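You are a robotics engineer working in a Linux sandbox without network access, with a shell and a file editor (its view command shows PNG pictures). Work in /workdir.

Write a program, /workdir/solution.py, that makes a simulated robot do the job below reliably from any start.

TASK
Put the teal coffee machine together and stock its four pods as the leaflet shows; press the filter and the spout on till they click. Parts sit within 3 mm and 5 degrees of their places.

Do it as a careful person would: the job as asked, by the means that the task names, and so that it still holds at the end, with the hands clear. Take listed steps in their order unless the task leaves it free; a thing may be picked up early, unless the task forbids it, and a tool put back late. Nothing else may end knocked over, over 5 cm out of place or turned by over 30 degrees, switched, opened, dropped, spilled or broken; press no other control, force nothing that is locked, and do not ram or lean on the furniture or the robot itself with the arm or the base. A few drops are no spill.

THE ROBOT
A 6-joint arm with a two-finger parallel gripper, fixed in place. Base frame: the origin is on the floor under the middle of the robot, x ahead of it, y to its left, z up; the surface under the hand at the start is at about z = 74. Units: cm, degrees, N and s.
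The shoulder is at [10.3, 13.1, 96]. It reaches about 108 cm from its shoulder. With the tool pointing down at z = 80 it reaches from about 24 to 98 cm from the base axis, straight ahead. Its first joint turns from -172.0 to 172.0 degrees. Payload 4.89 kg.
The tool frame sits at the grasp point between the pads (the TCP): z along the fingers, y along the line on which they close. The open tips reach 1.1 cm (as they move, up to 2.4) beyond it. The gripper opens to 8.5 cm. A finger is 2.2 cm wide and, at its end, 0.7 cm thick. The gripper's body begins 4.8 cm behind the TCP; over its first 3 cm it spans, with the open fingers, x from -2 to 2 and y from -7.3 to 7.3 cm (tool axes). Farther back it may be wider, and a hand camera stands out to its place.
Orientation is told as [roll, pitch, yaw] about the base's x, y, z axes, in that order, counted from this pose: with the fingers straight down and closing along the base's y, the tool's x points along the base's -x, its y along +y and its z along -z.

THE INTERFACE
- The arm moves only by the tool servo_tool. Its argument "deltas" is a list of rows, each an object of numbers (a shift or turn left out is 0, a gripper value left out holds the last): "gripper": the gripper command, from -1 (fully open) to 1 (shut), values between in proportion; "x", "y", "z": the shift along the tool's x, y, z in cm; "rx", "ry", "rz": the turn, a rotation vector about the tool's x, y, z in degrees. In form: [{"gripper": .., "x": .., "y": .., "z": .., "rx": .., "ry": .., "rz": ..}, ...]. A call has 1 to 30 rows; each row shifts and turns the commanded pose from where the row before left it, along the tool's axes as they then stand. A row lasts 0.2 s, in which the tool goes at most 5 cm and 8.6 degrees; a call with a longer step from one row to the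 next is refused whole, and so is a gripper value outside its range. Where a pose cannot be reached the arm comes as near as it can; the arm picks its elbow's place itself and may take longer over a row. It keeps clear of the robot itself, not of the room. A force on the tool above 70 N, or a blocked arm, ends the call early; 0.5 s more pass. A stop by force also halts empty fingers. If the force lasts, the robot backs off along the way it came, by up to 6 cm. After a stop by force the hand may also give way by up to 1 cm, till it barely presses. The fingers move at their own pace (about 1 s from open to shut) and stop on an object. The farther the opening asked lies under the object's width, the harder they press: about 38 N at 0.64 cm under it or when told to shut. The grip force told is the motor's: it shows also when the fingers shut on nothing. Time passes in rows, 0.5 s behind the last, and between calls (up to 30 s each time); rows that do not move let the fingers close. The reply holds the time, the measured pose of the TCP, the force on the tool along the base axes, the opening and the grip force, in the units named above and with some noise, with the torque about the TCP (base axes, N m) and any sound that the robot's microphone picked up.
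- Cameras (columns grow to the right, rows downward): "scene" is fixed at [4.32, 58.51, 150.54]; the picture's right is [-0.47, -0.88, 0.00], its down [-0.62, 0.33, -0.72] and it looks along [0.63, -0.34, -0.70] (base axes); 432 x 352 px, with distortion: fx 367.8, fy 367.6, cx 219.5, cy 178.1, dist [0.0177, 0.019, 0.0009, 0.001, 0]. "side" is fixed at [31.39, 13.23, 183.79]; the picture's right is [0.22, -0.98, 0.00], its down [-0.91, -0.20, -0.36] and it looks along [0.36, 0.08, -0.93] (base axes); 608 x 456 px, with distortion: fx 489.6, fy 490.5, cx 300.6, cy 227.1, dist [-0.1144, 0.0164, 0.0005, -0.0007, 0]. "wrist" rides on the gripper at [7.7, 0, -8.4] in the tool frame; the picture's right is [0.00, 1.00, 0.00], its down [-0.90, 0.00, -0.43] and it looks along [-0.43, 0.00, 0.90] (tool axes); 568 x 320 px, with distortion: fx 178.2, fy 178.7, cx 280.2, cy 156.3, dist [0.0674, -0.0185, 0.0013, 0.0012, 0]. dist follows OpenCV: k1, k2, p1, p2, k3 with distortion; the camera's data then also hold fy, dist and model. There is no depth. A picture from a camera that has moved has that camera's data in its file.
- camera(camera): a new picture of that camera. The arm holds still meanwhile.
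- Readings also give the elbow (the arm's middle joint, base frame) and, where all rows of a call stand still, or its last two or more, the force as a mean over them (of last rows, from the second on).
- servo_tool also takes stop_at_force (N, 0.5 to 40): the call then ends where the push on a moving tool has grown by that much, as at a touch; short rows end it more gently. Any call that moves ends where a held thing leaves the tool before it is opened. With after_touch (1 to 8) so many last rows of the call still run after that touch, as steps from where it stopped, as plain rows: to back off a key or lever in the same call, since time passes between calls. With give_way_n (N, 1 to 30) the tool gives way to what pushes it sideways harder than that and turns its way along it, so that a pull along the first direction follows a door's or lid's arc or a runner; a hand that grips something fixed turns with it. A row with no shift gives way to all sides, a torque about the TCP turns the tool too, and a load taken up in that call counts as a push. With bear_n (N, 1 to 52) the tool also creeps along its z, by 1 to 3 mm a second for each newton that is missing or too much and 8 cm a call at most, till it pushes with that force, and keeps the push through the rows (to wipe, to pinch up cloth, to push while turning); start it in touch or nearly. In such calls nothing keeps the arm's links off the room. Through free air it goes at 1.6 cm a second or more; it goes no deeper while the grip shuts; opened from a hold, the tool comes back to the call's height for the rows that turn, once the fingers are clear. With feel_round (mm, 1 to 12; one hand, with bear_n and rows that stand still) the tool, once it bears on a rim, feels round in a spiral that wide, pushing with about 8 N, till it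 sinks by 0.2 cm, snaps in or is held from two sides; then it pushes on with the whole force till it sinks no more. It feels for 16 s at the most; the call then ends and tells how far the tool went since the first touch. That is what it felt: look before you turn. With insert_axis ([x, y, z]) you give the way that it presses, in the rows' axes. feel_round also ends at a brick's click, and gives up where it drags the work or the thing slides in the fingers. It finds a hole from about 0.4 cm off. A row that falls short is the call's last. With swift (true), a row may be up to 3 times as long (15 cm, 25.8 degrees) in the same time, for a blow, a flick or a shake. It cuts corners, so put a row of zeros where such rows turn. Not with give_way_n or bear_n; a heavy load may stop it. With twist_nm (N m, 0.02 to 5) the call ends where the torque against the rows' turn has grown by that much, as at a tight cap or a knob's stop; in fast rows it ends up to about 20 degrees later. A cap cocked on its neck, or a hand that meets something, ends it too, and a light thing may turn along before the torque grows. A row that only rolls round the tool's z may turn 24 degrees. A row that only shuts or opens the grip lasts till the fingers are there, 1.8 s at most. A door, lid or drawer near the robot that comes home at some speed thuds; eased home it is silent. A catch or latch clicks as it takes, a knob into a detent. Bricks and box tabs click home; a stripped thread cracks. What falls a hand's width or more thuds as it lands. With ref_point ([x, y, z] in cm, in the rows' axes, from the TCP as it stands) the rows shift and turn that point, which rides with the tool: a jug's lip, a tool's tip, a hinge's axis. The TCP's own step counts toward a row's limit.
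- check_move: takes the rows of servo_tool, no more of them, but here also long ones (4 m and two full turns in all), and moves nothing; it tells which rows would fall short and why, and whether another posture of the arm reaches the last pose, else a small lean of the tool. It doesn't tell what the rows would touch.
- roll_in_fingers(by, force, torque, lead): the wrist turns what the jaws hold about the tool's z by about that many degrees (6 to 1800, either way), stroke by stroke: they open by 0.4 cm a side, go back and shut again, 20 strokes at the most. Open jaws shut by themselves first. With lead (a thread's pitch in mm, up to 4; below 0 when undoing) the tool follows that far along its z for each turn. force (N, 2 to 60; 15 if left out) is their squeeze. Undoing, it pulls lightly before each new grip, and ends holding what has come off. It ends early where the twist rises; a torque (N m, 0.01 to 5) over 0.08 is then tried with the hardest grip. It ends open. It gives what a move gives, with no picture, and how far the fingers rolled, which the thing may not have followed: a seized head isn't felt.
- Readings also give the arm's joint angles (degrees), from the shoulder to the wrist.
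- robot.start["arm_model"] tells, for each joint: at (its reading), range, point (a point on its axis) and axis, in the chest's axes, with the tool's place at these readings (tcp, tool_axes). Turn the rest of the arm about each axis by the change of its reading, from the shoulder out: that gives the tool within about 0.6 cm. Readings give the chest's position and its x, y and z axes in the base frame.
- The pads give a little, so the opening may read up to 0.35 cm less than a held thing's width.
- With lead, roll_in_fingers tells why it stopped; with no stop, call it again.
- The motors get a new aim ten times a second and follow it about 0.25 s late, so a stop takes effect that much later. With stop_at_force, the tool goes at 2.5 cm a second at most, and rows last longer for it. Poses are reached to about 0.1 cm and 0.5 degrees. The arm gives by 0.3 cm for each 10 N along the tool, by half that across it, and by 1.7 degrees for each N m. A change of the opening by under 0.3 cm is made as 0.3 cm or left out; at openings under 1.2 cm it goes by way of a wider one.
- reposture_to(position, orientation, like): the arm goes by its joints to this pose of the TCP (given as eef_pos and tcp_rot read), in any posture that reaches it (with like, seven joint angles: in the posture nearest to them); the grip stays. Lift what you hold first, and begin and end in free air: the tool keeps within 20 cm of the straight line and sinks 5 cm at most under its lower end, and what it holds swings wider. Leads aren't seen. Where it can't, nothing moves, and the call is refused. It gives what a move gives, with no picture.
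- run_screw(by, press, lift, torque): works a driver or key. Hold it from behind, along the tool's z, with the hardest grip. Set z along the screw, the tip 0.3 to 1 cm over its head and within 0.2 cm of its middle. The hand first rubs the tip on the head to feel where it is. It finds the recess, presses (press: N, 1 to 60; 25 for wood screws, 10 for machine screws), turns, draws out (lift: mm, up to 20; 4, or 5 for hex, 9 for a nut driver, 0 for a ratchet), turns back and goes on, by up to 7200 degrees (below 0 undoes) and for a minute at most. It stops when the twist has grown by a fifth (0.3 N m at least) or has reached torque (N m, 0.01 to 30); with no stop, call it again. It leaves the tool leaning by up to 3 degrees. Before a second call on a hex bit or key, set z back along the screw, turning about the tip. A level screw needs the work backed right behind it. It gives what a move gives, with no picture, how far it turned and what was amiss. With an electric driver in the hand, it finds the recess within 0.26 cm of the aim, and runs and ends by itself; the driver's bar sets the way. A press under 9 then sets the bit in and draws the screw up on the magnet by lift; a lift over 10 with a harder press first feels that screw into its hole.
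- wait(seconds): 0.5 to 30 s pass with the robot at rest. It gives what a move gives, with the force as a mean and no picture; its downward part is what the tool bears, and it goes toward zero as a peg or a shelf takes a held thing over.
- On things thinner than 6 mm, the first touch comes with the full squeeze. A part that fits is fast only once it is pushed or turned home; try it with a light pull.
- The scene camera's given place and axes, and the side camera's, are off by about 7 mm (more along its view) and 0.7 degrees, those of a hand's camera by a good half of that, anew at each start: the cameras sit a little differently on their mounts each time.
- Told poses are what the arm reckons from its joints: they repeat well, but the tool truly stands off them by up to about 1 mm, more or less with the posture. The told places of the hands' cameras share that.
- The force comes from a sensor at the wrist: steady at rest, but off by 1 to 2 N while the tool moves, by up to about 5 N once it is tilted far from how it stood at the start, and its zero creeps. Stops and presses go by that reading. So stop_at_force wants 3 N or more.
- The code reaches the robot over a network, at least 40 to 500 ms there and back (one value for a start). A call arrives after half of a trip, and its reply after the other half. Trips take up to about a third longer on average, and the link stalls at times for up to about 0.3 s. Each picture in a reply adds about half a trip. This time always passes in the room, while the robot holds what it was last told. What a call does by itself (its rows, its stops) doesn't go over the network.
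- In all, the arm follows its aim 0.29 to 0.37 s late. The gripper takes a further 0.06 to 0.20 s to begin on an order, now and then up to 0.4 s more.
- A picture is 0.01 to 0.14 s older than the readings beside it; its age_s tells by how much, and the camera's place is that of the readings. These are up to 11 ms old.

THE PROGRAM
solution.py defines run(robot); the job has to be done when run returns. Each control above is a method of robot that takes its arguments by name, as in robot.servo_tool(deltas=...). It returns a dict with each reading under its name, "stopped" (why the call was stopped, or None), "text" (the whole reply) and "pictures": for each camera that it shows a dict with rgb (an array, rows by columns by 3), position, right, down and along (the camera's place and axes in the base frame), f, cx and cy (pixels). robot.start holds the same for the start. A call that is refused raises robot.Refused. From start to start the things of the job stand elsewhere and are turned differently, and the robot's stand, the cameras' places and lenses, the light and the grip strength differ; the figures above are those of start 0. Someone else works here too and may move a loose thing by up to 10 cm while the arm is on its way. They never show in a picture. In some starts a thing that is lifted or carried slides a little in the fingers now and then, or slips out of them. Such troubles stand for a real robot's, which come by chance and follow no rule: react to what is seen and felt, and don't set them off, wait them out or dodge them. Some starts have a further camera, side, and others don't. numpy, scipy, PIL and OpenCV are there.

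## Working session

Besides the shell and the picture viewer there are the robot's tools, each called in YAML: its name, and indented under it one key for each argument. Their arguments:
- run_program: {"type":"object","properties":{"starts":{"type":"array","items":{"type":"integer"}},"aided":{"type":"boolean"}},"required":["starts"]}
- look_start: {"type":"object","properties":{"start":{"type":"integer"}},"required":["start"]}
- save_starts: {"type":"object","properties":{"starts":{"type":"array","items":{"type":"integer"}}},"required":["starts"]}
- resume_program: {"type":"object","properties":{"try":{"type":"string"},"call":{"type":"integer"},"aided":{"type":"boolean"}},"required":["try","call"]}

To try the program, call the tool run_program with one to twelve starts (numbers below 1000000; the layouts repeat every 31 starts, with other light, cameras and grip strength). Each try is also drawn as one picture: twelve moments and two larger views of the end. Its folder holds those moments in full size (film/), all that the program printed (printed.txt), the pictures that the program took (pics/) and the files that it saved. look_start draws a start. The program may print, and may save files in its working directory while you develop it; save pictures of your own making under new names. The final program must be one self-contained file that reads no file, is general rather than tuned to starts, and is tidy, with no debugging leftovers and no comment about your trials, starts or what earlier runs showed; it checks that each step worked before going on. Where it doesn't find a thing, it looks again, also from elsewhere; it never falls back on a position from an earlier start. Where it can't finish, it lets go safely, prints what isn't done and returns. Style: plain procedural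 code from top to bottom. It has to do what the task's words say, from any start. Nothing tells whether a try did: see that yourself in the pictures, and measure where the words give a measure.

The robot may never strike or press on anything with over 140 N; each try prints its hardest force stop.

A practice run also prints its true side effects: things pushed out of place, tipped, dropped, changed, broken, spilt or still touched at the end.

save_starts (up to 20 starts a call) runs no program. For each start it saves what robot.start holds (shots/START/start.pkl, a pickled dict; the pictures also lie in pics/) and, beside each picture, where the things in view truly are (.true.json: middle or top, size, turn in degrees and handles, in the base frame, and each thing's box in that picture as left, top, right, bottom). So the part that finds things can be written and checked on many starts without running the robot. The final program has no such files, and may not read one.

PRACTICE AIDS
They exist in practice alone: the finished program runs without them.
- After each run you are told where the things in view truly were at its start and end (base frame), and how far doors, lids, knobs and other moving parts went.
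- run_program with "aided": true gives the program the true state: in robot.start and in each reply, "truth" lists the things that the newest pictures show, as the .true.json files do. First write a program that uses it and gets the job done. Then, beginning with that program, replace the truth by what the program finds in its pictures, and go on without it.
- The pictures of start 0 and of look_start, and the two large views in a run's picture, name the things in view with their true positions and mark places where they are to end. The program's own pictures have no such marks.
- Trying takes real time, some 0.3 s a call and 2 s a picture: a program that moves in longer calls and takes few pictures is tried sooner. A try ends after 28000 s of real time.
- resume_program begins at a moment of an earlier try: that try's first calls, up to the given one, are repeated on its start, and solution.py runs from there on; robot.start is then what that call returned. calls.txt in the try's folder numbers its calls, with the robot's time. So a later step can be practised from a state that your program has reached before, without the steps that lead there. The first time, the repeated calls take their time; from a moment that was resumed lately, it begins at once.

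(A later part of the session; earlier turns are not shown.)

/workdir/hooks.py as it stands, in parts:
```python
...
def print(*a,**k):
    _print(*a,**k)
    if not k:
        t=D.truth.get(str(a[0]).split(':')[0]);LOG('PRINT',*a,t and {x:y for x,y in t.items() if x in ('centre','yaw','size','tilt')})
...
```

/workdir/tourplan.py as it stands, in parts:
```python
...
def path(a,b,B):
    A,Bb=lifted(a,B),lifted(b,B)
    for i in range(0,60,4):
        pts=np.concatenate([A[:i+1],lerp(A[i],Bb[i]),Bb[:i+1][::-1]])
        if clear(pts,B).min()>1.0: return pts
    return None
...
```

View /workdir/v/end_s.png

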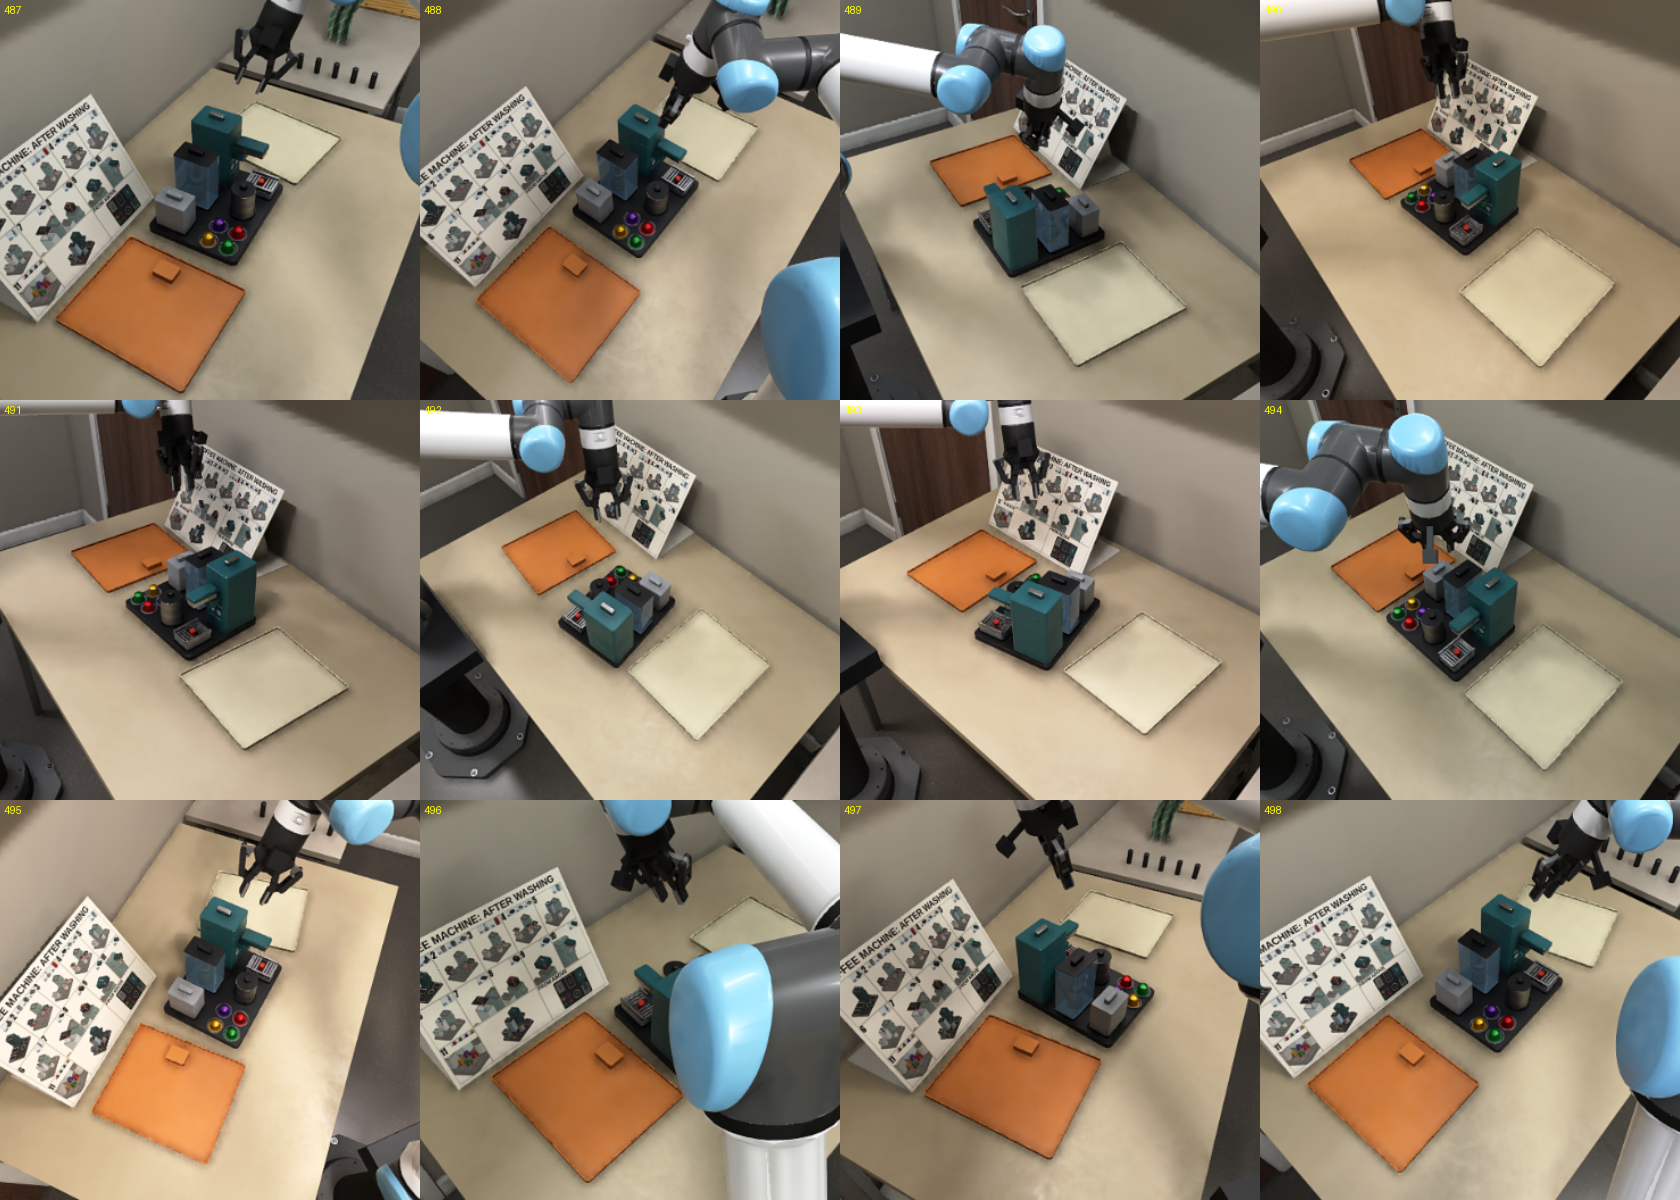

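View /workdir/v/a.png

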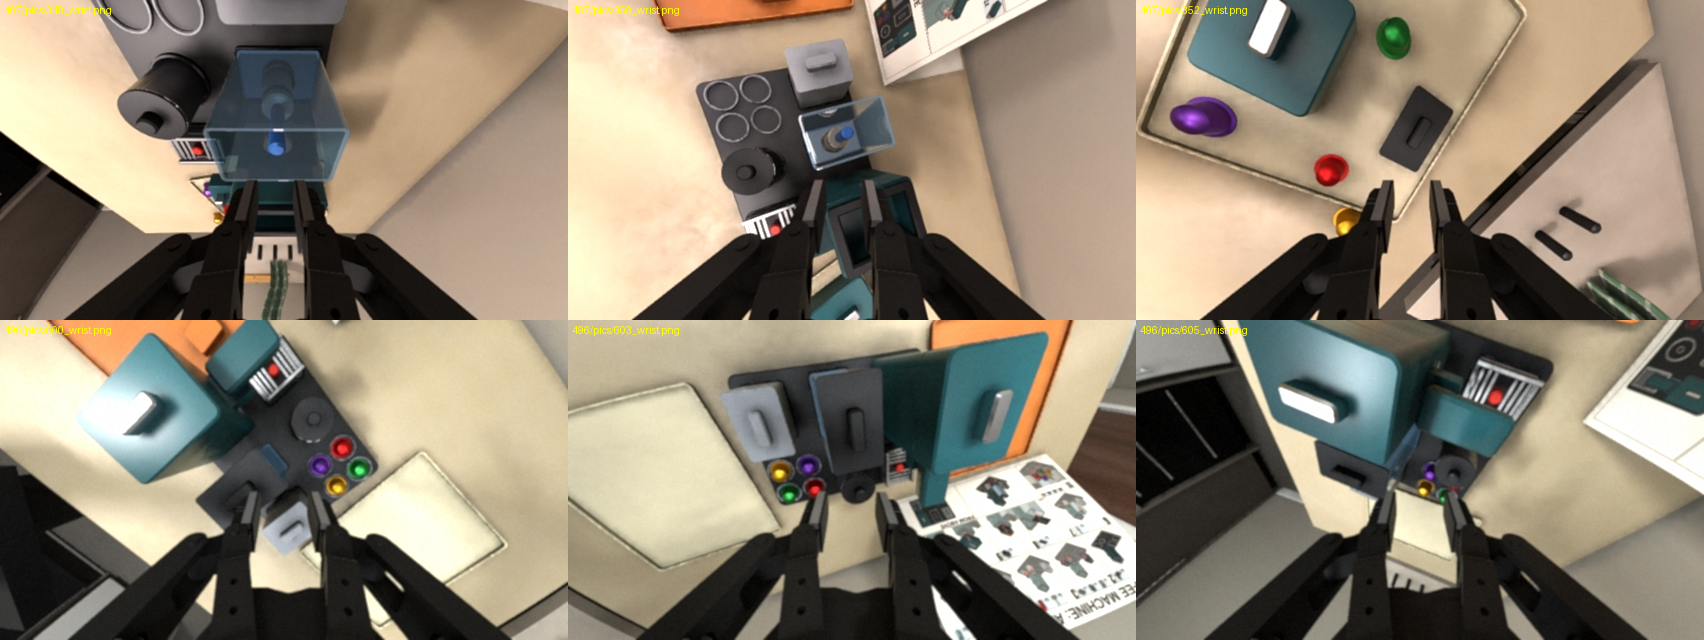

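```bash
cd /workdir && python3 - <<'EOF'
import glob,os
from PIL import Image,ImageDraw
def pics(d): return sorted(glob.glob(f'/workdir/runs/{d}/pics/*_wrist.png'),key=lambda p:int(os.path.basename(p).split('_')[0]))
W=Image.new('RGB',(568*3,320+2*266))
for i,p in enumerate([pics('032_start489')[-3],pics('032_start489')[-1],pics('032_start493')[-3]]):
    im=Image.open(p).convert('RGB');ImageDraw.Draw(im).text((4,4),p.split('start')[1],fill=(255,255,0));W.paste(im,(568*i,0))
for r,d in enumerate(['031_start480','032_start495']):
    for c,p in enumerate(sorted(glob.glob(f'/workdir/runs/{d}/film/*.png'))[:4]):
        im=Image.open(p).convert('RGB').resize((426,266));ImageDraw.Draw(im).text((4,4),p.split('start')[1],fill=(255,255,0));W.paste(im,(426*c,320+266*r))
W.save('/workdir/v/a.png')
EOF
grep -nE "open\(|pickle|truth|imwrite|\.save|start [0-9]" solution.py; python3 -m pyflakes solution.py 2>&1 | head; python3 -c "import ast;ast.parse(open('solution.py').read());print('ok')"
```

```text
python3.13: No module named pyflakes
ok
```

View /workdir/v/a.png

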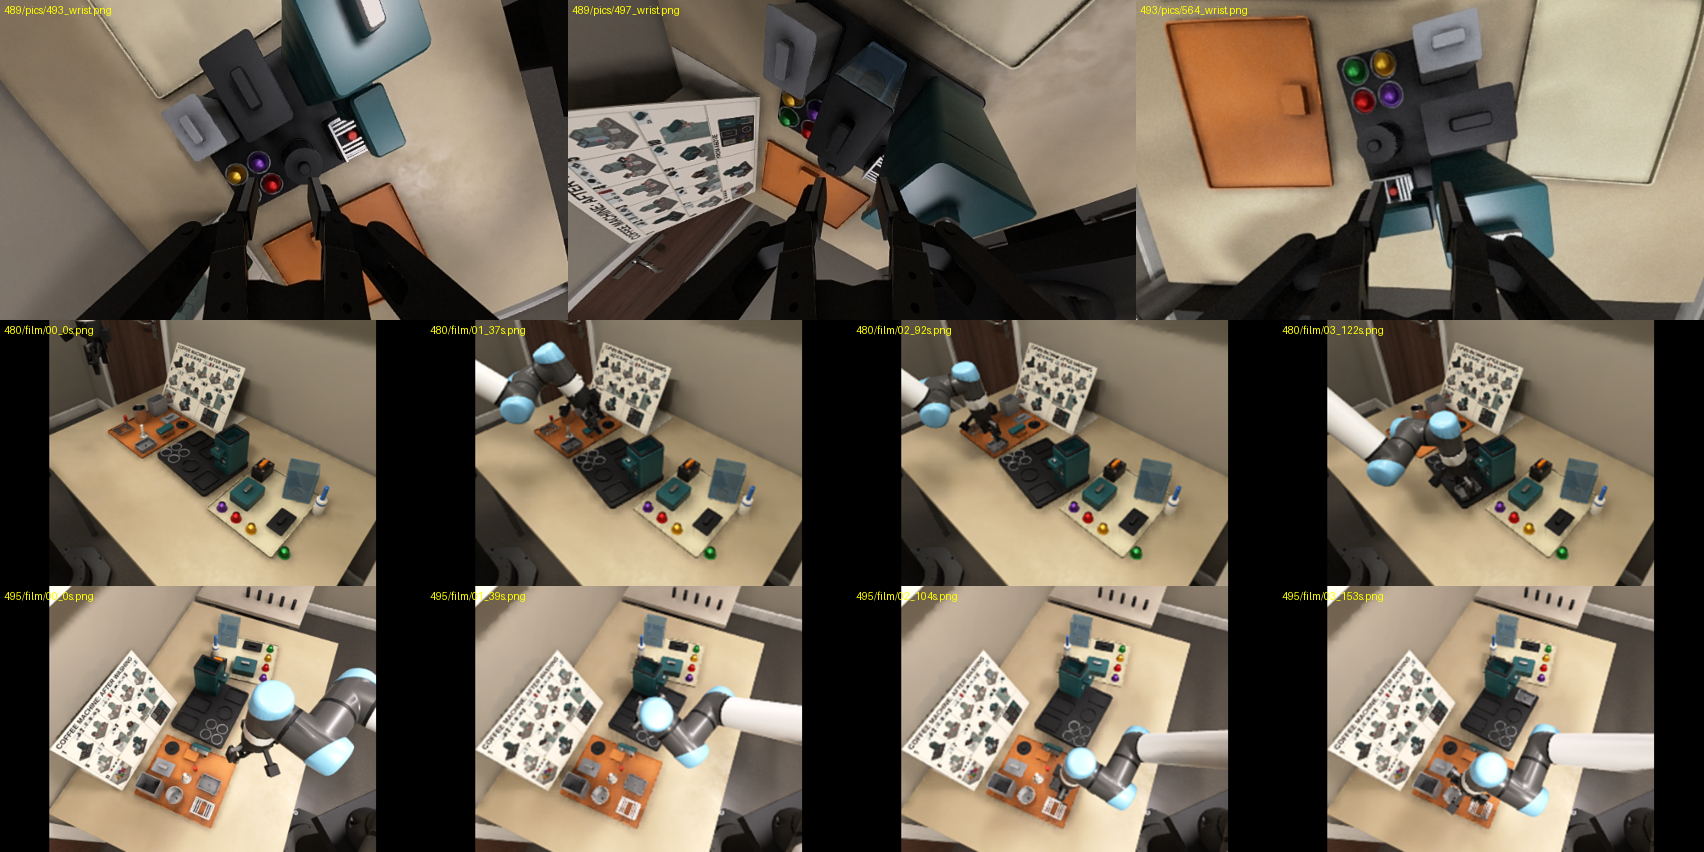

